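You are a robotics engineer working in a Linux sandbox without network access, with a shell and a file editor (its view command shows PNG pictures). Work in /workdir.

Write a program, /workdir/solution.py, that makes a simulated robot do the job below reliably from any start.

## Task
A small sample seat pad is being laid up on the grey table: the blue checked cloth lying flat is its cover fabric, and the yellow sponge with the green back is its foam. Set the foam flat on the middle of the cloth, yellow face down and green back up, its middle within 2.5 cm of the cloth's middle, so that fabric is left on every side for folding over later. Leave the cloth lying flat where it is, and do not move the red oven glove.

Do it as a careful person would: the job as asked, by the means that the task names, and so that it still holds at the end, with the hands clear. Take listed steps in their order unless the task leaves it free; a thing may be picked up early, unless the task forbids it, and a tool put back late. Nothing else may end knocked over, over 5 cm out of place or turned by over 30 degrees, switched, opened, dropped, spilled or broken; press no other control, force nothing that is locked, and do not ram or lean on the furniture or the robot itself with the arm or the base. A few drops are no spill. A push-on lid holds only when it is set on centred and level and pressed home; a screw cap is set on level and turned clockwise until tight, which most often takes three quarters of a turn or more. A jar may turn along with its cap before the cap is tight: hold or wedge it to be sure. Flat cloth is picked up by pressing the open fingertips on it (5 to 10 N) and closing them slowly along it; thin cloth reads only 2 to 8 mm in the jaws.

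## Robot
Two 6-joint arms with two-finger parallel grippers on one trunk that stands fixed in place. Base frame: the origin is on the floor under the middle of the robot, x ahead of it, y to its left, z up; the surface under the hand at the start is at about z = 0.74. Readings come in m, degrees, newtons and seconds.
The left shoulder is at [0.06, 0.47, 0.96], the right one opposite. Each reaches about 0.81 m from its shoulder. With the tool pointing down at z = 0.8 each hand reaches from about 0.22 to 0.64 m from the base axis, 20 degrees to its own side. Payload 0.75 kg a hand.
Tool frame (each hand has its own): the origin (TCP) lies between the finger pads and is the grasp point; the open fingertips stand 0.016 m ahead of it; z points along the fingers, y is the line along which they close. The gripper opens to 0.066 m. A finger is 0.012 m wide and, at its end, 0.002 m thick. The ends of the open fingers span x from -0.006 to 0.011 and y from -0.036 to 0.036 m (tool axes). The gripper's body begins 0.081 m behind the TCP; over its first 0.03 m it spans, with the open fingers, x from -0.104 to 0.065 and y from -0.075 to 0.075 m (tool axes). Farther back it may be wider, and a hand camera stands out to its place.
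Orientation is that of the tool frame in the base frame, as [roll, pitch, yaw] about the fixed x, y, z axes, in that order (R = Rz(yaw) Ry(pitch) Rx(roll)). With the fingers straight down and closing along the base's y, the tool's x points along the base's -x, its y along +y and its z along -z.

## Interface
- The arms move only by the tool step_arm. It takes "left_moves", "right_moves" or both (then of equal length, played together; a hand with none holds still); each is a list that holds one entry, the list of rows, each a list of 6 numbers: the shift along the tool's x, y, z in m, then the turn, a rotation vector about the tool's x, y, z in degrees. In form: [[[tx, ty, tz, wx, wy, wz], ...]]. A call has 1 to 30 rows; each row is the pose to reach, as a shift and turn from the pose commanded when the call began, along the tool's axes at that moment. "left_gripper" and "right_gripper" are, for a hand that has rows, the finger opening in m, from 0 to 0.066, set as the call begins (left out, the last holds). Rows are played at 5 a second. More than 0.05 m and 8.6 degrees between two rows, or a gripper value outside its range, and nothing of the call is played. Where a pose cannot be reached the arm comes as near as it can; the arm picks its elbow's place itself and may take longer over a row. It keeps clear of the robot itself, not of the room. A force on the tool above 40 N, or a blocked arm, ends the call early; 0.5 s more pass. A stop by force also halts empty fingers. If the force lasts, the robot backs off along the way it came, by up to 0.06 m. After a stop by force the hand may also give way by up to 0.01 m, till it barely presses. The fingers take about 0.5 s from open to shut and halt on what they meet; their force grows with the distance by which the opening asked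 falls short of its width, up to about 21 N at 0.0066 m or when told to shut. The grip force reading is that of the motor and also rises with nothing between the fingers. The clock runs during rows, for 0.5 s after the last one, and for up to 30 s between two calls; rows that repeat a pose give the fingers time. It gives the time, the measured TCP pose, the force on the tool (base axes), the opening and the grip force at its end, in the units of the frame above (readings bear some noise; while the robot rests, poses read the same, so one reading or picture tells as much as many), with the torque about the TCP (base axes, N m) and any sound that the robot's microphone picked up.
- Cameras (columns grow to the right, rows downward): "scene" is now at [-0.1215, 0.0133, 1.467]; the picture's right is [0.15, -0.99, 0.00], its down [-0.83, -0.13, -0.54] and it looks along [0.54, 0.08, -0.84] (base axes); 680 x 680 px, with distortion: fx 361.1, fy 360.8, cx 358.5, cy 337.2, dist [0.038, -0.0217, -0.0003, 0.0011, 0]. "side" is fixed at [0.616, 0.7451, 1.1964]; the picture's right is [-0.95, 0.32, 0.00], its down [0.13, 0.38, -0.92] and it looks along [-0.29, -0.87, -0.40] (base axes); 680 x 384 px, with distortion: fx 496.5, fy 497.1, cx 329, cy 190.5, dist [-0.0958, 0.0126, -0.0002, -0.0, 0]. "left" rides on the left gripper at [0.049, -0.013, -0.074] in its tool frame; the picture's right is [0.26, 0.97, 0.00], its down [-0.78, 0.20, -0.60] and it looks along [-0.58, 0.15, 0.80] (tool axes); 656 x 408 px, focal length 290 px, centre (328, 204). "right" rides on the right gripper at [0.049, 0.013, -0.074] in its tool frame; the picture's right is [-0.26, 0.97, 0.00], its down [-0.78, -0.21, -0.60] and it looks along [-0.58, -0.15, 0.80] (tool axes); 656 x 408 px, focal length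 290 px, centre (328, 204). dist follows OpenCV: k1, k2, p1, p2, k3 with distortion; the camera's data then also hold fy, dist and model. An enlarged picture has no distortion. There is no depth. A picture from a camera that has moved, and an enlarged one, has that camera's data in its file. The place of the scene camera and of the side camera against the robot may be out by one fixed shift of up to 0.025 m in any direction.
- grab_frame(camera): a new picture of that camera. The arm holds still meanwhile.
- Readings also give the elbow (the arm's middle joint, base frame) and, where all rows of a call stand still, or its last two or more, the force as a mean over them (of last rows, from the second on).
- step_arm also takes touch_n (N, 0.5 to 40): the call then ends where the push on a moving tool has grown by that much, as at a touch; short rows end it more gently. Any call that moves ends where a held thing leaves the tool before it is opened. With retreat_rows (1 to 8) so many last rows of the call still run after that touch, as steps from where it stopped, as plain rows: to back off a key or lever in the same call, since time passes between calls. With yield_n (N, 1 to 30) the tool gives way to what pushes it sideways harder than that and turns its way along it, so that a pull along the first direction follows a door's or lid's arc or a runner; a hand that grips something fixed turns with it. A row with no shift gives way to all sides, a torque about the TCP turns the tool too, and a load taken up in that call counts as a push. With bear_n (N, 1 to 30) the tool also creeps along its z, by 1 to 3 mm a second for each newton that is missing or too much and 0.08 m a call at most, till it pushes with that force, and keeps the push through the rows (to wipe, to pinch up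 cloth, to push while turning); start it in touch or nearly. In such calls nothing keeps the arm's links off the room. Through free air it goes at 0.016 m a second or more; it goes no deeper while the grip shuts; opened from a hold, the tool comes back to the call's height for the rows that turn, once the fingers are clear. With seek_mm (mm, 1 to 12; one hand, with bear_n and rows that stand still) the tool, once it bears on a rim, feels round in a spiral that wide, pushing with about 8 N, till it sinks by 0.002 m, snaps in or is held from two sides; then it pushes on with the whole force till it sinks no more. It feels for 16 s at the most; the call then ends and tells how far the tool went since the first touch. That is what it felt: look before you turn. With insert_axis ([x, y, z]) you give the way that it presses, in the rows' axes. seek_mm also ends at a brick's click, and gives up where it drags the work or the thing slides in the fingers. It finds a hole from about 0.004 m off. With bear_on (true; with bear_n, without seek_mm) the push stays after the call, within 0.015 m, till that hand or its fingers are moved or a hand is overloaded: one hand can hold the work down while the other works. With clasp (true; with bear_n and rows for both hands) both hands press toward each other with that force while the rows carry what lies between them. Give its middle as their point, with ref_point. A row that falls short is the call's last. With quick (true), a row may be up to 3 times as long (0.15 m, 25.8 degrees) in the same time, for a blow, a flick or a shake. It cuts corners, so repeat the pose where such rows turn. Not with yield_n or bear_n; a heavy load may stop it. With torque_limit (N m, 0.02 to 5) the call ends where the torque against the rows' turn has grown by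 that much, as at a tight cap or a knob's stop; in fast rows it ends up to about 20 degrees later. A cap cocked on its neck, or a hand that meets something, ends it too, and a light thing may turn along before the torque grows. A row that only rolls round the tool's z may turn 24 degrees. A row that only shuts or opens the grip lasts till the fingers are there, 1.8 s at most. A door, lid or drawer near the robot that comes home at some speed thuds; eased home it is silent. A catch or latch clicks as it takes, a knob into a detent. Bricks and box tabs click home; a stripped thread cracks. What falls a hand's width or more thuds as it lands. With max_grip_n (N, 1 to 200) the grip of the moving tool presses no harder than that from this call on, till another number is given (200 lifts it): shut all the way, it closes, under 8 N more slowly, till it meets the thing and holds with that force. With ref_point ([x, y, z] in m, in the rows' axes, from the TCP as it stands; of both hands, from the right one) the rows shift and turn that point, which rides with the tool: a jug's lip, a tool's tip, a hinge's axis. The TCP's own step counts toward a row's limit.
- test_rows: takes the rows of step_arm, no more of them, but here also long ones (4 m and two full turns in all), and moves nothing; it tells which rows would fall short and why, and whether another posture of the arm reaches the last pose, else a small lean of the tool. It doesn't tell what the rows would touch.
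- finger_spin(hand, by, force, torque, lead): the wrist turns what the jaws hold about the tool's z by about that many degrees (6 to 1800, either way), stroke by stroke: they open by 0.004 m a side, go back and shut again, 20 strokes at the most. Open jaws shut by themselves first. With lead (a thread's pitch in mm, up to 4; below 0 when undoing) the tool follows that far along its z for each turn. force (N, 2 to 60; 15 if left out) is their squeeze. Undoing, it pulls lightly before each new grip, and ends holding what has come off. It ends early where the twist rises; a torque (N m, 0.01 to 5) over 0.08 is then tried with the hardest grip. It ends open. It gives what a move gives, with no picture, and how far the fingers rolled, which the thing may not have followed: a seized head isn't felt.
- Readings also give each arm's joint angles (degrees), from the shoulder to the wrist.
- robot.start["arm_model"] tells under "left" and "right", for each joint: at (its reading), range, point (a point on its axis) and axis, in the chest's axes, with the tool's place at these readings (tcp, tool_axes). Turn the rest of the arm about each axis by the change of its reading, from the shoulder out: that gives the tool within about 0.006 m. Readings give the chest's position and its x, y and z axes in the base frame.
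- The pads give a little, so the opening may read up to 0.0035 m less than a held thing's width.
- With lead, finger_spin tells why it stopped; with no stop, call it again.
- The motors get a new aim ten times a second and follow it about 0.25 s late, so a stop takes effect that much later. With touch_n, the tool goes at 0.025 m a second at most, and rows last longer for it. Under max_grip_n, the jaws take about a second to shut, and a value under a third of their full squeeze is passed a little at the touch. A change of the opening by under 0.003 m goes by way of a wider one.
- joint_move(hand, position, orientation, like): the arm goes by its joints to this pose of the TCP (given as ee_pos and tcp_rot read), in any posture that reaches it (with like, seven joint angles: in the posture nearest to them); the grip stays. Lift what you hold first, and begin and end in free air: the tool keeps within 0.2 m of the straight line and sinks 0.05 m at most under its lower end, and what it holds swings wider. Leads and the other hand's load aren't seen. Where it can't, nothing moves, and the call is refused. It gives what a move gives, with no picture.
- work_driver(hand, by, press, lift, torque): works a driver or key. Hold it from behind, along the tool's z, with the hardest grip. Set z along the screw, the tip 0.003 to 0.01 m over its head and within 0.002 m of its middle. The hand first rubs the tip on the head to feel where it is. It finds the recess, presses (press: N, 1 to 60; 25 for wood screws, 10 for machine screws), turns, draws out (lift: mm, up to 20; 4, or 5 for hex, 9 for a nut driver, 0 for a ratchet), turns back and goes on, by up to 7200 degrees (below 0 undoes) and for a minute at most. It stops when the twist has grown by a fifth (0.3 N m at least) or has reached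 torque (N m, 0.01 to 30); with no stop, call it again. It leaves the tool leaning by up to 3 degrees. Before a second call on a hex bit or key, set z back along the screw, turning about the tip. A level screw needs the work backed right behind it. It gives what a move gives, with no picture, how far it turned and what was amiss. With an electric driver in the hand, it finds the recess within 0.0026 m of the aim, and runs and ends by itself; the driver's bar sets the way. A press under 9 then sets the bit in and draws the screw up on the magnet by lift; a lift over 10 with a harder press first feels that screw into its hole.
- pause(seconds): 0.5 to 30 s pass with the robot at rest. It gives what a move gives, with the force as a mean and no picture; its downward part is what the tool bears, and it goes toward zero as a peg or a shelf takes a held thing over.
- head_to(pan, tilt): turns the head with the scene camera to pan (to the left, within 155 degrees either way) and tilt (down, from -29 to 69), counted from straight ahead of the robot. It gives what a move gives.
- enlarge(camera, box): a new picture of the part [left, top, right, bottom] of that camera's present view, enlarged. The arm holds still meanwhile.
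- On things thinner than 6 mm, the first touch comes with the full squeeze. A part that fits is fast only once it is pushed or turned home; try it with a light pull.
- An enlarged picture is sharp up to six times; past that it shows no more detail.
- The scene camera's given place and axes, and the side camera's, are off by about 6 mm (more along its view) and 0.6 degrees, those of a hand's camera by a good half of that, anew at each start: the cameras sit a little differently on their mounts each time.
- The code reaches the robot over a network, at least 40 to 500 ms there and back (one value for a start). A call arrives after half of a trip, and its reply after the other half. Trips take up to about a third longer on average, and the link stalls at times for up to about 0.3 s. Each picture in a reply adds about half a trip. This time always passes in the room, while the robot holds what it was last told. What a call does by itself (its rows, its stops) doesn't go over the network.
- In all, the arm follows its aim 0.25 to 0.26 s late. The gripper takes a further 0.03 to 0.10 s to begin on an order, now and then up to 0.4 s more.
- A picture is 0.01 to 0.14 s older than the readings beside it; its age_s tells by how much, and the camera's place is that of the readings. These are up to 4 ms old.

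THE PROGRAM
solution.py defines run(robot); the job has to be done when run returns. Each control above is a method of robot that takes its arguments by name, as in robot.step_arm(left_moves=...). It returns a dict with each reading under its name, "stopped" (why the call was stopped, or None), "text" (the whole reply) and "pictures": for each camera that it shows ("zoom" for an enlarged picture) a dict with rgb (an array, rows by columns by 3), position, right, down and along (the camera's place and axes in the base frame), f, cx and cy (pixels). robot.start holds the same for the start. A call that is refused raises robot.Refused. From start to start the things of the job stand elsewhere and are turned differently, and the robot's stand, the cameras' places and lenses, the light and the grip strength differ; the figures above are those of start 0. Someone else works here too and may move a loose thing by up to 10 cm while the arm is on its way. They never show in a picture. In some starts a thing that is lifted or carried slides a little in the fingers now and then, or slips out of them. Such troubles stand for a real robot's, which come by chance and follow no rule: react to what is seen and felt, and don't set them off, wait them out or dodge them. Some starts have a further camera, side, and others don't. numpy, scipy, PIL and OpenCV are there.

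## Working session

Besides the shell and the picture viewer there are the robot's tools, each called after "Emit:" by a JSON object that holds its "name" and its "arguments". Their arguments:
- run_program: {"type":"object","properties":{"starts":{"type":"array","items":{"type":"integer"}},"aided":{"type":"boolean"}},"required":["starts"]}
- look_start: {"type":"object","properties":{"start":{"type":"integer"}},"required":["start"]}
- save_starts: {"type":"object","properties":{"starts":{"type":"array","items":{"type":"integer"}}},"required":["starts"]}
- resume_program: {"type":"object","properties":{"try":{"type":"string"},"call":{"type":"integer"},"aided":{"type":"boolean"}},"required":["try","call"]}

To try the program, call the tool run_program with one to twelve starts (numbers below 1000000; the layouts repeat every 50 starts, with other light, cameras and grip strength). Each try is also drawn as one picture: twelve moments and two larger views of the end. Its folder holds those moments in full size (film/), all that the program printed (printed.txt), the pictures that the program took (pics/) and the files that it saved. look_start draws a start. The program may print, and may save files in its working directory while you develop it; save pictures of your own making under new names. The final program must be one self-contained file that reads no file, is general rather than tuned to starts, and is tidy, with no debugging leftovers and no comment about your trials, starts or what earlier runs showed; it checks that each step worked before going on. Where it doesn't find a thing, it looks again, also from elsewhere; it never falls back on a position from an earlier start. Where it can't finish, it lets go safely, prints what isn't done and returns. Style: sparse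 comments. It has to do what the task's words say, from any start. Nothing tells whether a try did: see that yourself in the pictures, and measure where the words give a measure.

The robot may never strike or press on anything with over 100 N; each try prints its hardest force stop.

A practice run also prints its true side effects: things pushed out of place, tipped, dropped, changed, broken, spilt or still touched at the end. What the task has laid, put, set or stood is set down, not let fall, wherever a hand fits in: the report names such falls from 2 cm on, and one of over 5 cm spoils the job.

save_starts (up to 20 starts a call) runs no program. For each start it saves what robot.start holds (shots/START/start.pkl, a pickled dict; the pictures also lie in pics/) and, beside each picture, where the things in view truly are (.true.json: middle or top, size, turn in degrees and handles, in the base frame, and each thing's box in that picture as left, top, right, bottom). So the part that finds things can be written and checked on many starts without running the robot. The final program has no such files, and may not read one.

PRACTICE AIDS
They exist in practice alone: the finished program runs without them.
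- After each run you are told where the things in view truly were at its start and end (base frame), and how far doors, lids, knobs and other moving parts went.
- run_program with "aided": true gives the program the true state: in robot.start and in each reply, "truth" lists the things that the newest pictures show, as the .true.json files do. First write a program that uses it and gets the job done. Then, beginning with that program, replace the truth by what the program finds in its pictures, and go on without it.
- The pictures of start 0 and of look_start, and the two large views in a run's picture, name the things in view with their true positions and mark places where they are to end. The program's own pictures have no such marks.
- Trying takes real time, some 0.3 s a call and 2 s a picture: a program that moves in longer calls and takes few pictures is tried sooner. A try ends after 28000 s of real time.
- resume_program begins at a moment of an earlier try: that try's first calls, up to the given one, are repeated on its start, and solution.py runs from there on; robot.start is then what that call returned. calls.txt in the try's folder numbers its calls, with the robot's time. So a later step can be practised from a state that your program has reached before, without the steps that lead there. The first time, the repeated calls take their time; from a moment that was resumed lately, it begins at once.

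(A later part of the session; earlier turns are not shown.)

```bash
cd /workdir && cat dev/p3_job.py
```

```text
@dataclass
class Scene:
    cloth: Slab
    foam: Slab
    bare: float
    glove: np.ndarray
    home: Slab

    @property
    def scale(self):
        """True lengths over seen ones; the head camera's height is not known exactly."""
        return np.clip(CLOTH_HALF[1] / self.cloth.half[1], 0.97, 1.04)

    @property
    def cloth_displaced(self):
        return np.linalg.norm(self.home.xy - self.cloth.xy) > CLOTH_NEAR_ENOUGH

    @property
    def middles(self):
        """The cloth's middle and, once the cloth is back in its place, also where that middle first lay."""
        return np.array([self.cloth.xy] if self.cloth_displaced else [self.cloth.xy, self.home.xy])

    @property
    def foam_on_cloth(self):
        return self.bare > 0.8 and self.cloth.distance(self.foam.points()).max() < 0

    @property
    def foam_placed(self):
        return self.foam_on_cloth and np.linalg.norm(self.middles - self.foam.xy, axis=1).max() < NEAR_ENOUGH

    @property
    def foam_free(self):
        """The cloth is neither over the foam nor against its side."""
        gap = self.cloth.distance(self.foam.points()).min()
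        return gap > 0 or (self.bare > 0.9 and gap < -0.03) or self.foam_on_cloth

    def glove_gap(self, xy):
        return np.linalg.norm(self.glove[:, None] - np.reshape(xy, (-1, 2)), axis=-1).min(initial=1.0)

    def surely_on_table(self, xy):
        hull = cv2.convexHull(np.float32(np.vstack([self.cloth.points(), self.foam.points()])))
        return cv2.pointPolygonTest(hull, xy, True) > 0.03

    def foam_at(self, xy, yaw):
        return Slab(xy, yaw, FOAM_HALF, TABLE_Z + FOAM_THICK + CLOTH_THICK * (self.cloth.distance(xy) < 0))


@dataclass
class Grip:
    """A hold across one corner of the foam, which is as wide as the open jaws."""
    arm: Arm
    corner: np.ndarray
    tilt: float

    def facing(self, foam):
        return foam.yaw + bearing(self.corner)

    def misses(self, foam):
        return sum(abs(wrap(self.facing(foam) - facing)) < 20 for facing in self.arm.missed)

    def pose(self, foam, back=0.0, up=0.0):
        xy = foam.world(self.corner * foam.half) + (back - BITE) * unit(self.facing(foam))
        return tool_pose(xy, foam.top - GRIP_DEPTH + up, self.facing(foam), self.tilt)

    def fingertips(self, foam, back=0.0):
        position, axes = self.pose(foam, back)
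        return np.array([position + axes @ (TIP + [0, y, 0]) for y in (-OPEN / 2, OPEN / 2)])[:, :2]

    def strain(self, foam, scene, back=0.0):
        if scene.glove_gap([self.fingertips(foam), self.fingertips(foam, back)]) < 0.02:
            return np.inf
        return max(self.arm.strain(*self.pose(foam, *station)) for station in ((0, 0), (back, 0), (back, 0.08)))


@dataclass
class Plan:
    cost: float
    grip: Grip
    goal: Slab


def grips(arms):
    return [Grip(*choice) for choice in product(arms, CORNERS, (0, 8, 15, 22, 30))]


def cheapest(plans, foam):
    """The cheapest plan that the robot says it can follow; a grip costs more each time it has missed."""
    for plan in sorted(plans, key=lambda plan: plan.cost + 15 * plan.grip.misses(foam) ** 2)[:16]:
        stations = ((foam, 0.1), (foam, 0), (foam, LIFT), (plan.goal, LIFT), (plan.goal, 0))
        if plan.grip.arm.can_follow([plan.grip.pose(place, up=up) for place, up in stations]):
            return plan
    return None


def carries(scene, arms, foam, xy, most_strain=1.0):
    twists = wrap(scene.cloth.yaw - foam.yaw + np.arange(0, 360, 90))
    plans = []
    for grip, twist in product(grips(arms), twists[abs(twists) < 100]):
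        goal = scene.foam_at(xy, foam.yaw + twist)
        picking, placing = grip.strain(foam, scene), grip.strain(goal, scene)
        if picking < most_strain and placing < 1:
            reach = np.linalg.norm(grip.pose(goal)[0] - grip.arm.shoulder)
            plans.append(Plan(grip.tilt + 0.4 * abs(twist) + 100 * (reach + max(picking, placing)), grip, goal))
    return plans


def plan_carry(scene, arms):
    """Straight to the cloth's middle if one hand can, else to a free spot from which the other hand can."""
    cloth, foam, middle = scene.cloth, scene.foam, scene.middles.mean(0)
    plan = cheapest(carries(scene, arms, foam, middle), foam)
    spots = sorted(GRID[::10, ::10].reshape(-1, 2), key=lambda spot: np.linalg.norm(spot - BOTH_HANDS))
    for spot, (giver, taker) in product(spots, permutations(arms)):
        if plan:
            return plan
        if scene.surely_on_table(spot) and abs(cloth.distance(spot)) > 0.075:
            plan = cheapest([first for first in carries(scene, [giver], foam, spot)
                             if scene.glove_gap(first.goal.points()) > 0.03
                             and carries(scene, [taker], first.goal, middle, most_strain=0.3)], foam)
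    raise Unfinished("no hand can bring the foam to the cloth's middle")


def plan_route(scene, plan):
    """The places that the foam is to pass, round the glove if there is room, and how near to the glove it comes."""
    foam, goal = scene.foam, plan.goal

    def between(a, b, done):
        return replace(a, xy=a.xy + done * (b.xy - a.xy), yaw=a.yaw + done * (b.yaw - a.yaw))

    def gap(route):
        return min(between(a, b, done).distance(scene.glove).min(initial=GLOVE_BERTH)
                   for a, b in zip([foam] + route, route) for done in np.linspace(0, 1, 20))

    routes = [[goal]]
    for aside, turned in product((0.03, -0.03, 0.06, -0.06, 0.09, -0.09), (0.5, 0)):
        xy = (foam.xy + goal.xy) / 2 + aside * unit(bearing(goal.xy - foam.xy) + 90)
        halfway = replace(between(foam, goal, turned), xy=xy)
        if scene.surely_on_table(xy) and plan.grip.strain(halfway, scene) < 1:
            routes.append([halfway, goal])
    route = max(routes, key=gap)
    return route, gap(route)


def plan_draw(scene, arms):
    """The shortest way to slide the foam clear of the cloth, by a corner that the cloth leaves free."""
    cloth, foam = scene.cloth, scene.foam
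    plans = []
    for way in cloth.yaw + np.arange(-90, 91, 45):
        pull = next(d for d in np.arange(0.03, 1, 0.005) if cloth.distance(foam.points() + d * unit(way)).min() > 0.03)
        goal = replace(foam, xy=foam.xy + pull * unit(way))
        if pull > FARTHEST_DRAW or scene.glove_gap(np.linspace(foam.xy, goal.xy, 10)[3:]) < 0.05:
            continue
        for grip in grips(arms):
            room = cloth.distance(grip.fingertips(foam)).min() + 0.0003 * grip.tilt
            strain = max(grip.strain(foam, scene, back=0.04), grip.strain(goal, scene))
            if room > 0 and strain < 1 and grip.misses(foam) < 2:
                plans.append(Plan(100 * pull + 0.1 * grip.tilt - 1000 * min(room, 0.01) + 4 * strain, grip, goal))
    return cheapest(plans, foam)


def plan_drag(arms, spot, shift):
    """The arm, facing and tilt that draw the fingertips most easily from the spot along the shift."""
    options = []
    for arm, facing, tilt in product(arms, bearing(shift) + np.array([0, -20, 20, 180]), (0, 10, 20, 30, -15)):
        poses = [tool_pose(xy, TABLE_Z + up, facing, tilt, TIP)
                 for xy, up in ((spot, 0.09), (spot, 0), (spot + shift, 0), (spot + shift, 0.09))]
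        strain = max(arm.strain(*pose) for pose in poses)
        if strain < 1:
            cost = abs(tilt) + abs(wrap(facing - bearing(shift), 180)) / 2 + 30 * strain
            options.append((cost, poses, arm, facing, tilt))
    for _, poses, arm, facing, tilt in sorted(options, key=lambda option: option[0]):
        if arm.can_follow(poses):
            return arm, facing, tilt
    raise Unfinished("the cloth's edge is out of reach")


class Job:
    def __init__(self, robot):
        self.robot = robot
        self.readings = dict(robot.start)
        self.arms = [Arm(robot, self.readings, name) for name in ("left", "right")]
        self.cloth_home = None

    def park(self):
        for arm in self.arms:
            arm.rise(CLEAR_Z)
        for _ in range(2):
            away = [arm for arm in self.arms if np.linalg.norm(arm.position - arm.parked[0]) > 0.04]
            if not away:
                return
            moves = {arm.name: arm.rows(*arm.parked, 0.2) for arm in away}
            count = max(map(len, moves.values()))
            self.readings.update(self.robot.step_arm(
                **{f"{name}_moves": [rows + rows[-1:] * (count - len(rows))] for name, rows in moves.items()},
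                **{f"{name}_gripper": OPEN for name in moves}))

    def overview(self):
        return View(self.robot.grab_frame(camera="scene")["pictures"]["scene"])

    def close_up(self, overview, *things):
        points = np.vstack([thing.points(0.02) for thing in things if thing])
        pixels = overview.pixels(at_height(points, TABLE_Z + 0.01))
        box = np.clip([pixels.min(0) - 15, pixels.max(0) + 15], 0, overview.rgb.shape[1::-1])
        return View(self.robot.enlarge(camera="scene", box=box.astype(int).ravel().tolist())["pictures"]["zoom"])

    def survey(self):
        """Look at the table with the hands out of the way, turning the head until cloth and foam are seen."""
        self.park()
        scene = None
        for pan in (None, 35, -35, 0):
            if pan is not None:
                self.readings.update(self.robot.head_to(pan=pan, tilt=55))
            view = self.overview()
            cloth = find_cloth(view)
            if cloth is None or not view.takes_in(at_height(cloth.points(0.02), cloth.top)):
                continue
            glove = GRID[view.map(view.red, TABLE_Z + 0.02)][::5]
            view = self.close_up(view, cloth, search_foam(view))
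            cloth = find_cloth(view) or cloth
            scene = Scene(cloth, *find_foam(view), glove, self.cloth_home or cloth)
            if scene.foam_on_cloth:
                scene.foam = fit_foam(view, scene.foam_at(scene.foam.xy, scene.foam.yaw))[0] or scene.foam
            if scene.foam:
                return scene
        if scene is None:
            raise Unfinished("the cloth was not found")
        for arm in self.arms:
            if scene.foam is None:
                scene.foam, scene.bare = find_foam(arm.look())
        return scene

    def approach(self, grip, foam, stations):
        """Close in by the hand camera through stations (back, up).

        Returns the foam as that arm sees it, or None if it has moved off.
        """
        arm = grip.arm
        for index, station in enumerate(stations):
            if not arm.move(*grip.pose(foam, *station), speed=0.08 if index else 0.2):
                return None
            seen = arm.see_foam(foam)
            off = np.linalg.norm(seen.xy - foam.xy) if seen else np.inf
            if off > (0.015 if index else 0.055):
                return None
            foam = seen
            if off > 0.02:
                arm.move(*grip.pose(foam, *station))
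        return foam

    def pick(self, grip, foam, stations):
        arm = grip.arm
        seen = self.approach(grip, foam, stations)
        if seen:
            if arm.move(*grip.pose(seen), speed=0.05, within=0.005) and arm.sees_foam_in_jaws():
                arm.set_fingers(SQUEEZE)
                if arm.holds_foam():
                    return seen
                arm.set_fingers(OPEN)
            arm.move(*grip.pose(seen, *stations[-1]), speed=0.08)
        arm.missed.append(grip.facing(foam))
        return None

    def carry(self, scene):
        if scene.bare < 0.7:
            raise Unfinished("the foam does not lie with its green back up")
        plan = plan_carry(scene, self.arms)
        grip, arm = plan.grip, plan.grip.arm
        foam = self.pick(grip, scene.foam, [(0.0007 * grip.tilt, 0.1), (0.004, 0.04)])
        if foam is None:
            return
        route, glove_gap = plan_route(scene, plan)
        route = [place.moved_like(scene.foam, foam, scene.scale) for place in route]
        goal = route[-1]
        # The foam sags in the fingers: it goes higher over the glove, or over cloth that has lain on it.
        high = min(foam.top, goal.top) + LIFT + max(0.03 * (glove_gap < 0.005), 0.02 * (self.cloth_home is not None))
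        if not (arm.bring(*grip.pose(foam, up=high - foam.top), 0.06)
                and all(arm.bring(*grip.pose(place, up=high - place.top), 0.1) for place in route)
                and arm.bring(*grip.pose(goal), 0.04)):
            arm.missed.append(grip.facing(foam))
        arm.let_go(grip.pose(goal)[0][2])

    def draw_out(self, scene, plan):
        """Slide the foam from under the cloth, watching that the cloth stays behind."""
        grip, arm = plan.grip, plan.grip.arm
        foam = self.pick(grip, scene.foam, [(0.05, 0.09), (0.04, 0.03), (0.03, 0.002)])
        if foam is None:
            return
        pull = plan.goal.xy - scene.foam.xy
        overview, views = self.overview(), []
        for distance in (0.008, 0.022, np.linalg.norm(pull)):
            if len(views) == 2 and pattern_match(*views, scene.foam) < 0.4:
                arm.bring(*grip.pose(foam), 0.04)
                raise Unfinished("the foam is caught in the cloth")
            if not arm.bring(*grip.pose(replace(foam, xy=foam.xy + distance * unit(bearing(pull))), up=0.002), 0.04):
                break
            views.append(self.close_up(overview, scene.cloth))
        arm.let_go(grip.pose(foam)[0][2])

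    def slide_cloth(self, scene, shift, speed, hem=HEM, twist=0.0):
        """Drag the cloth flat along the table, the open fingertips pressing just inside its leading edge."""
        cloth, way = scene.cloth, bearing(shift)
        line = cloth.xy + np.arange(0, 0.25, CELL)[:, None] * unit(way)
        spot = line[cloth.distance(line) < -hem][-1]
        if scene.glove_gap(np.linspace(spot, spot + shift, 10)) < 0.05:
            raise Unfinished("the glove is in the cloth's way")
        arm, facing, tilt = plan_drag(self.arms, spot, shift)
        if not arm.move(*tool_pose(spot, TABLE_Z + 0.09, facing, tilt, TIP), speed=0.2):
            return
        seen = GRID[arm.look().cloth_map(cloth.top)] - spot
        ahead = seen[abs(seen @ unit(way + 90)) < OPEN / 2] @ unit(way)
        if abs(ahead.max(initial=-1) - hem) > 0.055:
            return
        spot = spot + (ahead.max() - hem) * unit(way)
        if arm.move(*tool_pose(spot, TABLE_Z + 0.016, facing, tilt, TIP), speed=0.08) and arm.press():
            slid = replace(cloth, xy=cloth.xy + shift, yaw=cloth.yaw + twist)
            arm.drag(slid.world(cloth.local(spot)) - spot, twist, speed)

    def free_foam(self, scene):
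        """Draw the foam out if enough of it shows, else slide the cloth aside so that more does."""
        cloth, foam = scene.cloth, scene.foam
        self.cloth_home = scene.home
        plan = scene.bare > 0.25 and plan_draw(scene, self.arms)
        if plan:
            self.draw_out(scene, plan)
            return
        if foam:
            across = cloth.local(foam.points())[:, 1]
            distance = max(cloth.half[1] + 0.055 - abs(across).max(), 0.03)
        else:
            across, distance = cloth.local(scene.glove)[:, 1], 0.09
        shift = -np.copysign(distance, across.sum()) * unit(cloth.yaw + 90)
        if np.linalg.norm(cloth.xy + shift - scene.home.xy) > FARTHEST_SLIDE:
            raise Unfinished("the foam did not come out from under the cloth" if foam else "the foam was not found")
        # A brisk pull leaves the light foam behind.
        self.slide_cloth(scene, shift, speed=0.24)

    def slide_cloth_home(self, scene, hem=HEM):
        """Stop a little short, and turned a little from the glove, so that the cloth does not pucker against it."""
        shift = scene.home.xy - scene.cloth.xy
        yaw = min(scene.home.yaw + np.array([0, 3, -3, 6, -6]),
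                  key=lambda yaw: np.sum(replace(scene.home, yaw=yaw).distance(scene.glove) < 0))
        twist = np.clip(wrap(yaw - scene.cloth.yaw, 180), -15, 15)
        self.slide_cloth(scene, shift - STOP_SHORT * unit(bearing(shift)), 0.04, hem, twist)

    def work(self):
        for _ in range(12):
            scene = self.survey()
            if scene.foam is None or not scene.foam_free:
                self.free_foam(scene)
            elif not scene.foam_placed:
                self.carry(scene)
            elif scene.cloth_displaced:
                self.slide_cloth_home(scene)
            elif (scene.cloth.half < 0.9 * CLOTH_HALF).any():
                raise Unfinished("the foam is on the cloth, but the cloth does not lie flat")
            else:
                return
        raise Unfinished("the foam and the cloth did not come to lie in their places")

    def give_up(self):
        for arm in self.arms:
            if arm.opening < OPEN - 0.005:
                arm.let_go(TABLE_Z + FOAM_THICK - GRIP_DEPTH + PAD[2])
        self.park()
        if self.cloth_home is None:
            return
        for hem in (HEM, 2 * HEM, 2 * HEM):
            scene = self.survey()
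            if not scene.cloth_displaced:
                return
            self.slide_cloth_home(scene, hem)
            self.park()


def run(robot):
    job = Job(robot)
    try:
        job.work()
        print("Done: the foam lies on the middle of the cloth.")
    except (Unfinished, robot.Refused) as reason:
        print(f"Not done: {reason}.")
        try:
            job.give_up()
        except (Unfinished, robot.Refused) as trouble:
            print(f"Not tidied up: {trouble}.")
```

```bash
cd /workdir && cat dev/p1_see.py dev/p2_arm.py
```

```text
"""Set the foam (a sponge), green back up, on the middle of the checked cloth."""
from dataclasses import dataclass, replace
from itertools import permutations, product

import cv2
import numpy as np
from scipy import ndimage
from scipy.optimize import least_squares
from scipy.spatial.transform import Rotation

TABLE_Z = 0.74
CLOTH_HALF = np.array([0.165, 0.116])
CLOTH_THICK = 0.004
FOAM_HALF = np.array([0.0475, 0.0323])
FOAM_THICK = 0.032
FOAM_BACK = 0.006
FOAM_CORNER = 0.009
OPEN = 0.066
TIP = np.array([0.004, 0.0, 0.016])
PAD = np.array([0.004, 0.0, 0.006])
UP = np.array([0.0, 0.0, 1.0])
CORNERS = np.array([[1, 1], [1, -1], [-1, -1], [-1, 1]])

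BITE = 0.019
GRIP_DEPTH = 0.012
SQUEEZE = 0.018
HOLD_N = 1.2
LIFT = 0.038
GLOVE_BERTH = 0.025
CLEAR_Z = TABLE_Z + 0.12
BOTH_HANDS = np.array([0.36, 0.0])
HEM = 0.025
PRESS_N = 6
FARTHEST_DRAW = 0.15
FARTHEST_SLIDE = 0.2
STOP_SHORT = 0.007
NEAR_ENOUGH = 0.014
CLOTH_NEAR_ENOUGH = 0.019

# Maps are views from above of this part of the room; rows run along y, columns along x.
MAP_FROM = np.array([0.05, -0.60])
MAP_TO = np.array([0.90, 0.70])
CELL = 0.002
GRID = np.stack(np.meshgrid(*(np.arange(a, b, CELL) for a, b in zip(MAP_FROM, MAP_TO))), -1)


class Unfinished(Exception):
    pass


def unit(degrees):
    return np.array([np.cos(np.radians(degrees)), np.sin(np.radians(degrees))])


def bearing(vector):
    return float(np.degrees(np.arctan2(vector[1], vector[0])))


def wrap(degrees, period=360):
    return (degrees + period / 2) % period - period / 2


def turn(vector):
    return Rotation.from_rotvec(vector, degrees=True).as_matrix()


def turn_vector(matrix):
    return Rotation.from_matrix(matrix).as_rotvec(degrees=True)


def at_height(xy, z):
    xy = np.asarray(xy, float)
    return np.concatenate([xy, np.broadcast_to(z, xy.shape[:-1])[..., None]], -1)


def morph(mask, operation, radius):
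    kernel = cv2.getStructuringElement(cv2.MORPH_ELLIPSE, (2 * round(radius) + 1,) * 2)
    return cv2.morphologyEx(mask.astype(np.uint8), operation, kernel) > 0


def grow(mask, radius):
    return morph(mask, cv2.MORPH_DILATE, radius)


def largest(mask):
    labels, count = ndimage.label(mask)
    return labels == 1 + np.bincount(labels.ravel())[1:].argmax() if count else mask


def rim(mask):
    return mask & ~ndimage.binary_erosion(mask, border_value=1)


def outside(excess):
    """Signed distance from a box, given how far a point lies beyond each of its faces."""
    return np.linalg.norm(np.maximum(excess, 0), axis=-1) + np.minimum(excess.max(-1), 0)


@dataclass
class Slab:
    """A level, oblong thing; yaw is the bearing of its long side."""
    xy: np.ndarray
    yaw: float
    half: np.ndarray
    top: float

    def local(self, xy):
        return (xy - self.xy) @ np.array([unit(self.yaw), unit(self.yaw + 90)]).T

    def world(self, local):
        return self.xy + local @ np.array([unit(self.yaw), unit(self.yaw + 90)])

    def distance(self, xy, corner=0.0):
        return outside(np.abs(self.local(xy)) - self.half + corner) - corner

    def moved_like(self, before, after, scale):
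        return Slab(after.xy + scale * (self.xy - before.xy), after.yaw + self.yaw - before.yaw,
                    self.half, after.top + self.top - before.top)

    def points(self, margin=0.0):
        steps = np.linspace(-1, 1, 15)
        return self.world(np.stack(np.meshgrid(steps, steps), -1).reshape(-1, 2) * (self.half + margin))


class View:
    """A picture with its camera's geometry, sorted by colour."""

    def __init__(self, picture):
        self.origin = np.array(picture["position"], float)
        self.axes = np.array([picture[key] for key in ("right", "down", "along")], float).T
        self.lens = np.array([[picture["f"], 0, picture["cx"] - 0.5],
                              [0, picture.get("fy", picture["f"]), picture["cy"] - 0.5], [0, 0, 1]])
        self.rgb = np.ascontiguousarray(picture["rgb"], np.uint8)
        if picture.get("dist") is not None:
            self.rgb = cv2.undistort(self.rgb, self.lens, np.array(picture["dist"], float))
        self.sort_colours()

    def sort_colours(self):
        image = cv2.GaussianBlur(self.rgb.astype(np.float32), (0, 0), 0.8)
        some = image[::4, ::4].reshape(-1, 3)
        low = some.min(1)
        pale = some[(low >= 0.5 * some.max(1)) & (low >= 0.6 * np.percentile(low, 95))]
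        image /= np.median(pale if len(pale) else some, 0) + 1
        hue, saturation, self.value = cv2.split(cv2.cvtColor(image, cv2.COLOR_RGB2HSV))
        r, g, b = cv2.split(image)

        def colour(middle, spread, least_saturation, least_chroma, strength):
            core = ((abs(wrap(hue - middle)) < spread) & (saturation > least_saturation)
                    & (saturation * self.value > least_chroma))
            core = morph(core, cv2.MORPH_OPEN, 1)
            nearby = cv2.blur(strength * core, (9, 9)) / (cv2.blur(np.float32(core), (9, 9)) + 1e-6)
            return grow(core, 3) & (strength > 0.5 * nearby)

        self.green = colour(130, 35, 0.28, 0.03, g - np.maximum(r, b))
        self.yellow = colour(50, 12, 0.36, 0.12, np.minimum(r, g) - b)
        self.blue = colour(223, 12, 0.45, 0.15, b - np.maximum(r, g))
        self.red = colour(0, 12, 0.6, 0.15, r - np.maximum(g, b))
        self.bluish = b > 1.12 * np.maximum(r, g) + 0.02
        self.dark = (self.value < 0.42) & ~(self.green | self.yellow | self.blue | self.red)

    def pixels(self, points):
        seen = (points - self.origin) @ self.axes @ self.lens.T
        return seen[..., :2] / np.maximum(seen[..., 2:], 1e-6)

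    def rays(self, pixels):
        rays = at_height(pixels, 1.0) @ np.linalg.inv(self.lens).T @ self.axes.T
        return rays / np.linalg.norm(rays, axis=-1, keepdims=True)

    def sample(self, image, points, beyond=0.0):
        pixels = self.pixels(points)
        return ndimage.map_coordinates(np.float32(image), [pixels[..., 1], pixels[..., 0]], order=1, cval=beyond)

    def takes_in(self, points):
        return self.sample(np.ones_like(self.value), points).min() > 0.5

    def map(self, mask, z, beyond=0.0):
        return self.sample(mask, at_height(GRID, z), beyond) > 0.5

    def cloth_map(self, z):
        checks = largest(morph(self.map(self.blue, z), cv2.MORPH_CLOSE, 0.016 / CELL))
        return checks | (grow(checks, 0.012 / CELL) & self.map(self.bluish & ~self.dark, z))


def find_cloth(view):
    z = TABLE_Z + CLOTH_THICK
    mask = ndimage.binary_fill_holes(view.cloth_map(z))
    if mask.sum() * CELL ** 2 < 2 * CLOTH_HALF.prod():
        return None
    unseen = grow(morph(view.map(view.dark, z, 1.0), cv2.MORPH_OPEN, 4), 6)
    hull = cv2.convexHull(np.argwhere(mask)[:, ::-1].astype(np.int32))
    edge = rim(cv2.fillConvexPoly(np.zeros(mask.shape, np.uint8), hull, 1) > 0)
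    edge = GRID[edge & grow(mask, 2) & ~unseen & ~grow(view.map(view.red, z), 10)]
    if len(edge) < 50:
        return None
    middle, _, yaw = cv2.minAreaRect(np.float32(GRID[mask] * 1000))

    def misfit(q):
        return np.r_[Slab(q[:2], q[2], q[3:], z).distance(edge), q[3:] - CLOTH_HALF]

    fits = [least_squares(misfit, [middle[0] / 1000, middle[1] / 1000, guess, *CLOTH_HALF],
                          x_scale=[0.01, 0.01, 3, 0.01, 0.01], loss="soft_l1", f_scale=0.005)
            for guess in (yaw, yaw + 90)]
    best = min(fits, key=lambda fit: fit.cost).x
    return Slab(best[:2], wrap(best[2], 180), best[3:], z)


def search_foam(view):
    """The rough place of the foam, which may lie partly under the cloth."""
    top = TABLE_Z + FOAM_THICK
    green, yellow = view.map(view.green, top), view.map(view.yellow, top)
    seen = largest(grow(green | yellow, 3)) & (green | yellow)
    if seen.sum() < 30:
        return None
    open_table = ~(seen | view.cloth_map(top) | morph(view.map(view.dark, top, 1.0), cv2.MORPH_OPEN, 4))
    row, column = np.argwhere(seen).mean(0).astype(int)
    near = np.s_[max(row - 80, 0):row + 80, max(column - 80, 0):column + 80]
    on_back = np.float32(2.0 * green - yellow - open_table)[near]
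    on_side = np.float32(2.0 * yellow + green - open_table)[near]
    slant = (view.origin[:2] - GRID[row, column]) * FOAM_THICK / (view.origin[2] - TABLE_Z)
    patch = np.stack(np.meshgrid(*[np.arange(-45, 46) * CELL] * 2), -1)
    best, foam = -np.inf, None
    for yaw in range(0, 180, 5):
        layers = [Slab(slant * k, yaw, FOAM_HALF, top).distance(patch, FOAM_CORNER) < 0 for k in (0, 0.5, 1)]
        score = (cv2.filter2D(on_back, -1, np.float32(layers[0]))
                 + cv2.filter2D(on_side, -1, np.float32((layers[1] | layers[2]) & ~layers[0])))
        if score.max() > best:
            best = score.max()
            foam = Slab(GRID[near].reshape(-1, 2)[score.argmax()], yaw, FOAM_HALF, top)
    return foam


def ray_gaps(origin, rays, foam, depth):
    """By how much each ray misses the foam's top `depth` metres; negative where it runs through them."""
    def gap(lengths):
        points = origin + rays[:, None] * lengths[..., None]
        excess = np.stack([foam.distance(points[..., :2], FOAM_CORNER),
                           abs(points[..., 2] - foam.top + depth / 2) - depth / 2], -1)
        return outside(excess + 0.002) - 0.002

    lengths = (rays @ (at_height(foam.xy, foam.top) - origin))[:, None]
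    for span in (0.06, 0.015, 0.004, 0.001):
        tried = lengths + np.linspace(-span, span, 9)
        gaps = gap(tried)
        lengths = np.take_along_axis(tried, gaps.argmin(1)[:, None], 1)
    return gaps.min(1)


def fit_foam(view, guess, pivot=None):
    """Fit the foam's shape to its outline.

    For a hand camera, pivot is the TCP: the foam's height and the hand's unread lean about it are fitted too.
    Returns the foam and the lean, or None twice.
    """
    green = ndimage.binary_fill_holes(view.green)
    whole = morph(green | view.yellow, cv2.MORPH_CLOSE, 3)
    whole = ndimage.binary_fill_holes(largest(grow(whole, 5)) & whole)
    outlines = []
    for mask, depth in ((green & whole, FOAM_BACK), (whole, FOAM_THICK)):
        pixels = np.argwhere(rim(mask))[:, ::-1]
        if len(pixels) > 20:
            outlines.append((view.rays(pixels[::1 + len(pixels) // 90 * 2]), depth))
    if not outlines:
        return None, None
    centre = view.origin if pivot is None else pivot
    freedom = np.array([0.03, 0.03, 5.0] + ([0.0] * 3 if pivot is None else [0.004, 2.5, 2.5]))

    def model(q):
        q = q * freedom
        return Slab(guess.xy + q[:2], guess.yaw + q[2], FOAM_HALF, guess.top + q[3]), turn([q[4], q[5], 0])

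    def gaps(q):
        foam, lean = model(q)
        origin = centre + lean @ (view.origin - centre)
        return np.concatenate([ray_gaps(origin, rays @ lean.T, foam, depth) for rays, depth in outlines])

    def misfit(q, blur):
        # An outline well inside the shape is only the edge of something in front of it.
        gap = gaps(q) / blur
        return np.r_[gap / np.sqrt(1 + np.where(gap < 0, gap ** 2, gap / 2)), q]

    def refine(q, blur):
        return least_squares(misfit, q, args=(blur,), max_nfev=15, xtol=1e-3, ftol=1e-3)

    rough = [refine(np.r_[step * unit(guess.yaw), np.zeros(4)], 0.004) for step in (-1, 0, 1)]
    q = refine(min(rough, key=lambda fit: fit.cost).x, 0.001).x
    gap = gaps(q)
    if np.mean(gap > 0.004) > 0.1 or np.mean(abs(gap) < 0.002) < 0.25:
        return None, None
    return model(q)


def find_foam(view):
    """The foam, or None, and the share of its green back that shows."""
    guess = search_foam(view)
    if guess is None:
        return None, 0.0
    fitted = fit_foam(view, guess)[0]
    foam = fitted or guess
    back = at_height(foam.points(-0.007), foam.top)
    if fitted is None and view.sample(view.green | view.yellow, back).mean() < 0.6:
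        return None, 0.0
    return foam, float(view.sample(view.green, back).mean())


def pattern_match(before, after, foam):
    """How well the cloth's checks, away from the foam, line up in two views: near 1 if it has not moved."""
    z = TABLE_Z + CLOTH_THICK
    shown = ~grow(~(before.cloth_map(z) & after.cloth_map(z)), 5) & (foam.distance(GRID) > 0.05)
    shades = [np.log(view.sample(view.value, at_height(GRID, z)) + 0.1) for view in (before, after)]
    first, second = ((shade - cv2.blur(shade, (9, 9)))[shown] for shade in shades)
    return first @ second / (np.linalg.norm(first) * np.linalg.norm(second) + 1e-9)


def camera_shift(view, position, axes):
    """How far a hand camera sits from its given place (tool axes), going by the open fingertips in its view."""
    brightness = np.log(view.value + 0.1)
    shifts = np.stack(np.meshgrid(*[np.arange(-32, 32.1, 0.5)] * 2), -1).reshape(-1, 1, 2)
    camera_side = np.sign((view.origin - position) @ axes[:, 1])
    tips, found = [], []
    for side in (-1, 1):
        ridge = (0.0225, -0.021) if side == camera_side else (0.0157, -0.0106)
        outline = np.array([[x, side * OPEN / 2, z] for x, z in (ridge, (0.0088, 0.016), (0, 0.016), (-0.004, -0.008))])
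        outline = position + outline @ axes.T
        corners = view.pixels(outline)
        edge, normals = [], []
        for a, b in zip(corners, corners[1:]):
            normal = unit(bearing(b - a) + 90)
            edge.extend(np.linspace(a, b, 14)[1:-1])
            normals.extend([1.5 * normal * np.sign(normal @ (a - corners.mean(0)))] * 12)
        outer, inner = (ndimage.map_coordinates(brightness, (shifts + edge + way * np.array(normals)).T[::-1],
                                                order=1, mode="nearest") for way in (1, -1))
        score = np.sqrt(np.maximum(outer - inner, 0)).mean(0)
        if score.max() < 0.5:
            return None
        tips.append(outline[1:3].mean(0))
        found.append(view.pixels(tips[-1]) + shifts[score.argmax(), 0])
    return least_squares(lambda q: np.r_[(view.pixels(np.array(tips) - axes @ q) - found).ravel(), q / 0.004],
                         np.zeros(3), x_scale=0.001).x


def tool_axes(facing, tilt):
    """Fingers down, the hand camera toward the bearing `facing`, the wrist leaning that way by `tilt`."""
    return Rotation.from_euler("ZXY", [facing, 180, -tilt], degrees=True).as_matrix()


def tool_pose(xy, z, facing, tilt, part=PAD):
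    """The TCP's pose that brings that part of the fingers to the place."""
    axes = tool_axes(facing, tilt)
    return at_height(xy, z) - axes @ part, axes


class Arm:
    LINK, HAND = 0.302, 0.200
    LOWEST_ELBOW = 9.0
    # How far friction makes each moving joint trail its aim.
    JOINT_LAG = np.radians([0.12, 1.0, 0.45, 0.16, 0.21, 0.18])

    def __init__(self, robot, readings, name):
        self.robot, self.readings, self.name = robot, readings, name
        self.model = readings["arm_model"][name]
        self.shoulder = np.add(readings["chest position"], self.model["point"][1])
        side = np.sign(self.shoulder[1])
        self.parked = np.array([0.33, 0.38 * side, 0.98]), tool_axes(110 * side, 0)
        self.lag = np.zeros(6)
        self.lean = np.eye(3)
        self.camera_shift = None
        self.missed = []

    @property
    def position(self):
        return np.array(self.readings[f"{self.name}_ee_pos"], float)

    @property
    def read_axes(self):
        return Rotation.from_euler("xyz", self.readings[f"{self.name}_tcp_rot"], degrees=True).as_matrix()

    @property
    def axes(self):
        return self.lean @ self.read_axes

    @property
    def joints(self):
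        return np.radians(np.delete(self.readings[f"{self.name}_joint angles"], 2))

    @property
    def opening(self):
        return self.readings[f"{self.name}_gripper_width"]

    @property
    def squeeze(self):
        return self.readings[f"{self.name}_gripper_force"]

    def place_of(self, part):
        return self.position + self.axes @ part

    def strain(self, position, axes):
        """0 where the elbow is well bent, 1 or more where the arm is too straight to be steered well."""
        wrist = position - self.HAND * axes[:, 2] - self.shoulder
        span = np.array([np.hypot(*wrist[:2]), wrist[2]])
        stretch = np.linalg.norm(span - self.LINK * unit(max(self.LOWEST_ELBOW, bearing(span))))
        forearm = bearing(span) - np.degrees(np.arccos(min(np.linalg.norm(span) / 2 / self.LINK, 1)))
        bend = forearm - bearing([axes[:2, 2] @ unit(bearing(wrist)), axes[2, 2]])
        roll = wrap(bearing(axes[:, 0]) - bearing(-wrist))
        if span[0] < 0.2 or bend < 10 or abs(roll) > 125:
            return np.inf
        return max(stretch + 0.05 - self.LINK, 0) / 0.03

    def can_follow(self, poses):
        rows = [np.r_[(position - self.position) @ self.read_axes, turn_vector(self.read_axes.T @ axes)].tolist()
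                for position, axes in poses]
        return "fall short" not in self.robot.test_rows(**{f"{self.name}_moves": [rows]})["text"]

    def jacobian(self, joints):
        rotation, shift, axes, points = np.eye(3), np.zeros(3), [], []
        links = (np.delete(self.model[key], 2, 0) for key in ("axis", "point", "at"))
        for angle, axis, point, at in zip(np.degrees(joints), *links):
            axes.append(rotation @ axis)
            points.append(rotation @ point + shift)
            rotation = rotation @ turn(axis * (angle - at))
            shift = points[-1] - rotation @ point
        return np.hstack([np.cross(axes, rotation @ self.model["tcp"] + shift - points), axes]).T

    def joint_change(self, joints, shift, twist):
        return np.linalg.lstsq(self.jacobian(joints), np.r_[shift, np.radians(twist)], rcond=0.005)[0]

    def rows(self, position, axes, speed):
        """Rows along a straight line, each aimed ahead by the lag of the joints that it moves."""
        shift, twist = position - self.position, turn_vector(self.lean.T @ axes @ self.read_axes.T)
        count = int(np.clip(max(np.linalg.norm(shift) * 5 / speed, np.linalg.norm(twist) / 7) + 1, 1, 22))
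        joints = self.joints
        first = self.jacobian(joints) @ self.lag
        frame = turn(np.degrees(first[3:])) @ self.read_axes
        rows = [np.zeros(6)]
        for done in np.linspace(0, 1, count + 1):
            change = self.joint_change(joints, shift / count, twist / count)
            joints = joints + change * (done > 0)
            self.lag = np.clip(self.lag + 20 * count * change, -self.JOINT_LAG, self.JOINT_LAG)
            lead = self.jacobian(joints) @ self.lag
            aim = turn(np.degrees(lead[3:])) @ turn(twist * done) @ self.read_axes
            row = np.r_[frame.T @ (shift * done + lead[:3] - first[:3]), turn_vector(frame.T @ aim)]
            step = row - rows[-1]
            parts = int(max(np.linalg.norm(step[:3]) / 0.049, np.linalg.norm(step[3:]) / 8.5)) + 1
            rows.extend(np.linspace(rows[-1], row, parts + 1)[1:])
        return np.array(rows[1:31]).tolist()

    def play(self, rows, opening=None, **options):
        if opening is not None:
            options[f"{self.name}_gripper"] = opening
        self.readings.update(self.robot.step_arm(**{f"{self.name}_moves": [rows]}, **options))
        if self.readings["stopped"]:
            self.lag = np.zeros(6)
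        return not self.readings["stopped"]

    def move(self, position, axes=None, speed=0.15, within=0.03, **options):
        """Move straight, and again while still not within that distance. False after a stop."""
        axes = self.axes if axes is None else axes
        for _ in range(3):
            if not self.play(self.rows(position, axes, speed), **options):
                return False
            off_turn = np.linalg.norm(turn_vector(axes @ self.axes.T))
            if np.linalg.norm(position - self.position) < within and off_turn < 8:
                return True
        return np.linalg.norm(position - self.position) < 0.03

    def rise(self, z, speed=0.15):
        if self.position[2] < z - 0.015:
            self.move(at_height(self.position[:2], z), speed=speed)

    def set_fingers(self, opening):
        still = [[0.0] * 6] * 3
        return self.play(still, opening) or self.play(still, opening)

    def press(self):
        return self.play([[0.0] * 6] * 12, bear_n=PRESS_N) and self.place_of(TIP)[2] < TABLE_Z + 0.02

    def drag(self, shift, twist, speed):
        """Slide the pressing fingertips along the table, and on again if friction leaves them short."""
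        end, axes = self.position[:2] + shift, turn(twist * UP) @ self.axes
        for _ in range(3):
            if not self.play(self.rows(at_height(end, self.position[2]), axes, speed), bear_n=PRESS_N):
                return
            if np.linalg.norm(end - self.position[:2]) < 0.012:
                return

    def look(self):
        view = View(self.robot.grab_frame(camera=self.name)["pictures"][self.name])
        if self.camera_shift is None and self.opening > OPEN - 0.001:
            self.camera_shift = camera_shift(view, self.position, self.read_axes)
        if self.camera_shift is not None:
            view.origin += self.read_axes @ self.camera_shift
        return view

    def see_foam(self, guess):
        foam, lean = fit_foam(self.look(), guess, self.position)
        if foam is None:
            return None
        self.lean = turn((turn_vector(self.lean) + turn_vector(lean)) / 2)
        # A fit that comes out too low must not lead the fingertips into the table.
        return replace(foam, top=max(foam.top, TABLE_Z + FOAM_THICK))

    def sees_foam_in_jaws(self):
        view = self.look()
        between = np.array([self.place_of(PAD + [0, y, 0]) for y in np.linspace(-0.005, 0.005, 5)])
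        return view.sample(grow(view.green | view.yellow, 8), between).mean() > 0.5

    def holds_foam(self):
        return self.squeeze > HOLD_N and self.sees_foam_in_jaws()

    def bring(self, position, axes, speed):
        """Move with the foam in the fingers. It may chatter there and stop the arm; another squeeze settles it."""
        for opening in (None, None, SQUEEZE - 0.004, None, SQUEEZE + 0.009, None, SQUEEZE, None):
            if opening:
                self.set_fingers(opening)
            arrived = self.move(position, axes, speed=speed, within=0.008)
            if not self.holds_foam():
                return False
            if arrived or np.linalg.norm(position - self.position) < 0.008:
                return True
        return False

    def let_go(self, z):
        """Lower what is held until the TCP is at that height, open and draw back."""
        for _ in range(4):
            if self.position[2] > z + 0.004 and self.squeeze > HOLD_N:
                self.move(at_height(self.position[:2], z), speed=0.04)
        self.set_fingers(OPEN)
        self.move(self.position + 0.01 * self.axes[:, 0] + 0.05 * UP, speed=0.08)
```

```bash
cd /workdir && ls runs | tail -70 | tr '\n' ' '; cat dev/sum.sh dev/ends.py dev/mk.sh dev/mont.py
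```

```text
038_start642 038_start643 038_start644 038_start645 038_start646 038_start647 038_start648 038_start649 039_start588 039_start638 039_start672 039_start686 039_start688 040_start700 040_start701 040_start702 040_start703 040_start704 040_start705 040_start706 040_start707 040_start708 040_start709 041_start710 041_start711 041_start712 041_start713 041_start714 041_start715 041_start716 041_start717 041_start718 041_start719 042_start720 042_start721 042_start722 042_start723 042_start724 042_start725 042_start726 042_start727 042_start728 042_start729 043_start730 043_start731 043_start732 043_start733 043_start734 043_start735 043_start736 043_start737 043_start738 043_start739 044_start740 044_start741 044_start742 044_start743 044_start744 044_start745 044_start746 044_start747 044_start748 044_start749 045_start552 045_start646 045_start702 045_start710 045_start725 045_start728 045_start746 for d in "$@"; do echo "== $d"; grep 'SURVEY\|PLAN\|one:\|Error\|_foam False\|jaws False\|pick None\|pattern\|>> slide\|press False\|plan_drag\|tidied\|RES' $d/printed.txt | sed 's/, /,/g; s/array//; s/  */ /g' | cut -c1-220; done; date
import sys,glob,pickle,cv2,numpy as np
ims=[]
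for d in sys.argv[1:]:
    zs=[f for f in sorted(glob.glob(d+'/pics/*zoom*.png'))]
    col=[]
    for f in (zs[0],zs[-1]):
        im=cv2.imread(f); h,w=im.shape[:2]; s=min(330/w,330/h); im=cv2.resize(im,None,fx=s,fy=s); o=np.zeros((330,330,3),'uint8'); o[:im.shape[0],:im.shape[1]]=im[:330,:330]
        cv2.putText(o,d.split('start')[1],(5,22),0,.7,(0,255,255),2); col.append(o)
    ims.append(np.vstack(col))
while len(ims)%6 and len(ims)>6: ims.append(ims[0]*0)
cv2.imwrite('dev/m.jpg',np.vstack([np.hstack(ims[i:i+6]) for i in range(0,len(ims),6)]))
cd /workdir; cat dev/p1_see.py dev/p2_arm.py dev/p3_job.py "$@" > solution.py; python3 -m py_compile solution.py; date
import sys,glob,cv2,numpy as np,os
W=int(os.environ.get('W',500));C=int(os.environ.get('C',4));H=int(os.environ.get('H',W*0.75))
fs=sys.argv[1:];ims=[]
for f in fs:
    im=cv2.imread(f);k=min(W/im.shape[1],H/im.shape[0]);im=cv2.resize(im,None,fx=k,fy=k,interpolation=cv2.INTER_AREA)
    o=np.zeros((H,W,3),'uint8');o[:im.shape[0],:im.shape[1]]=im[:H,:W]
    cv2.putText(o,(f.split('/')[1].split('_')[-1]+' ' if f.startswith('runs') else '')+os.path.basename(f)[:-4],(5,18),0,.55,(0,255,255),2);ims.append(o)
while len(ims)%C:ims.append(ims[0]*0)
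cv2.imwrite('/workdir/dev/m.jpg',np.vstack([np.hstack(ims[i:i+C]) for i in range(0,len(ims),C)]))
```

```bash
cd /workdir && python3 dev/ends.py runs/045_start746 runs/045_start646 runs/045_start702 runs/045_start552 runs/045_start728 runs/045_start710; ls runs/045_start746; ls runs/045_start746/pics | head -50
```

```text
c002_scene.pkl
c003_scene.pkl
c006_right.pkl
c012_scene.pkl
c013_scene.pkl
c016_left.pkl
c018_left.pkl
c020_left.pkl
c022_left.pkl
c024_left.pkl
c025_scene.pkl
c027_left.pkl
c028_scene.pkl
c030_left.pkl
c031_scene.pkl
c033_left.pkl
c034_scene.pkl
c039_scene.pkl
c040_scene.pkl
c043_right.pkl
c045_right.pkl
c047_right.pkl
c049_right.pkl
c051_right.pkl
c053_right.pkl
c055_right.pkl
c057_right.pkl
c062_scene.pkl
c063_scene.pkl
c066_right.pkl
c072_scene.pkl
c073_scene.pkl
calls.txt
film
film.png
pics
printed.txt
solution.py
000_left.json
000_left.png
000_right.json
000_right.png
000_scene.json
000_scene.png
000_side.json
000_side.png
002_scene.json
002_scene.png
003_zoom.json
003_zoom.png
006_right.json
006_right.png
014_scene.json
014_scene.png
015_zoom.json
015_zoom.png
019_left.json
019_left.png
021_left.json
021_left.png
023_left.json
023_left.png
026_left.json
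026_left.png
028_left.json
028_left.png
030_scene.json
030_scene.png
032_left.json
032_left.png
033_zoom.json
033_zoom.png
035_left.json
035_left.png
036_zoom.json
036_zoom.png
039_left.json
039_left.png
040_zoom.json
040_zoom.png
047_scene.json
047_scene.png
048_zoom.json
048_zoom.png
052_right.json
052_right.png
054_right.json
054_right.png
```

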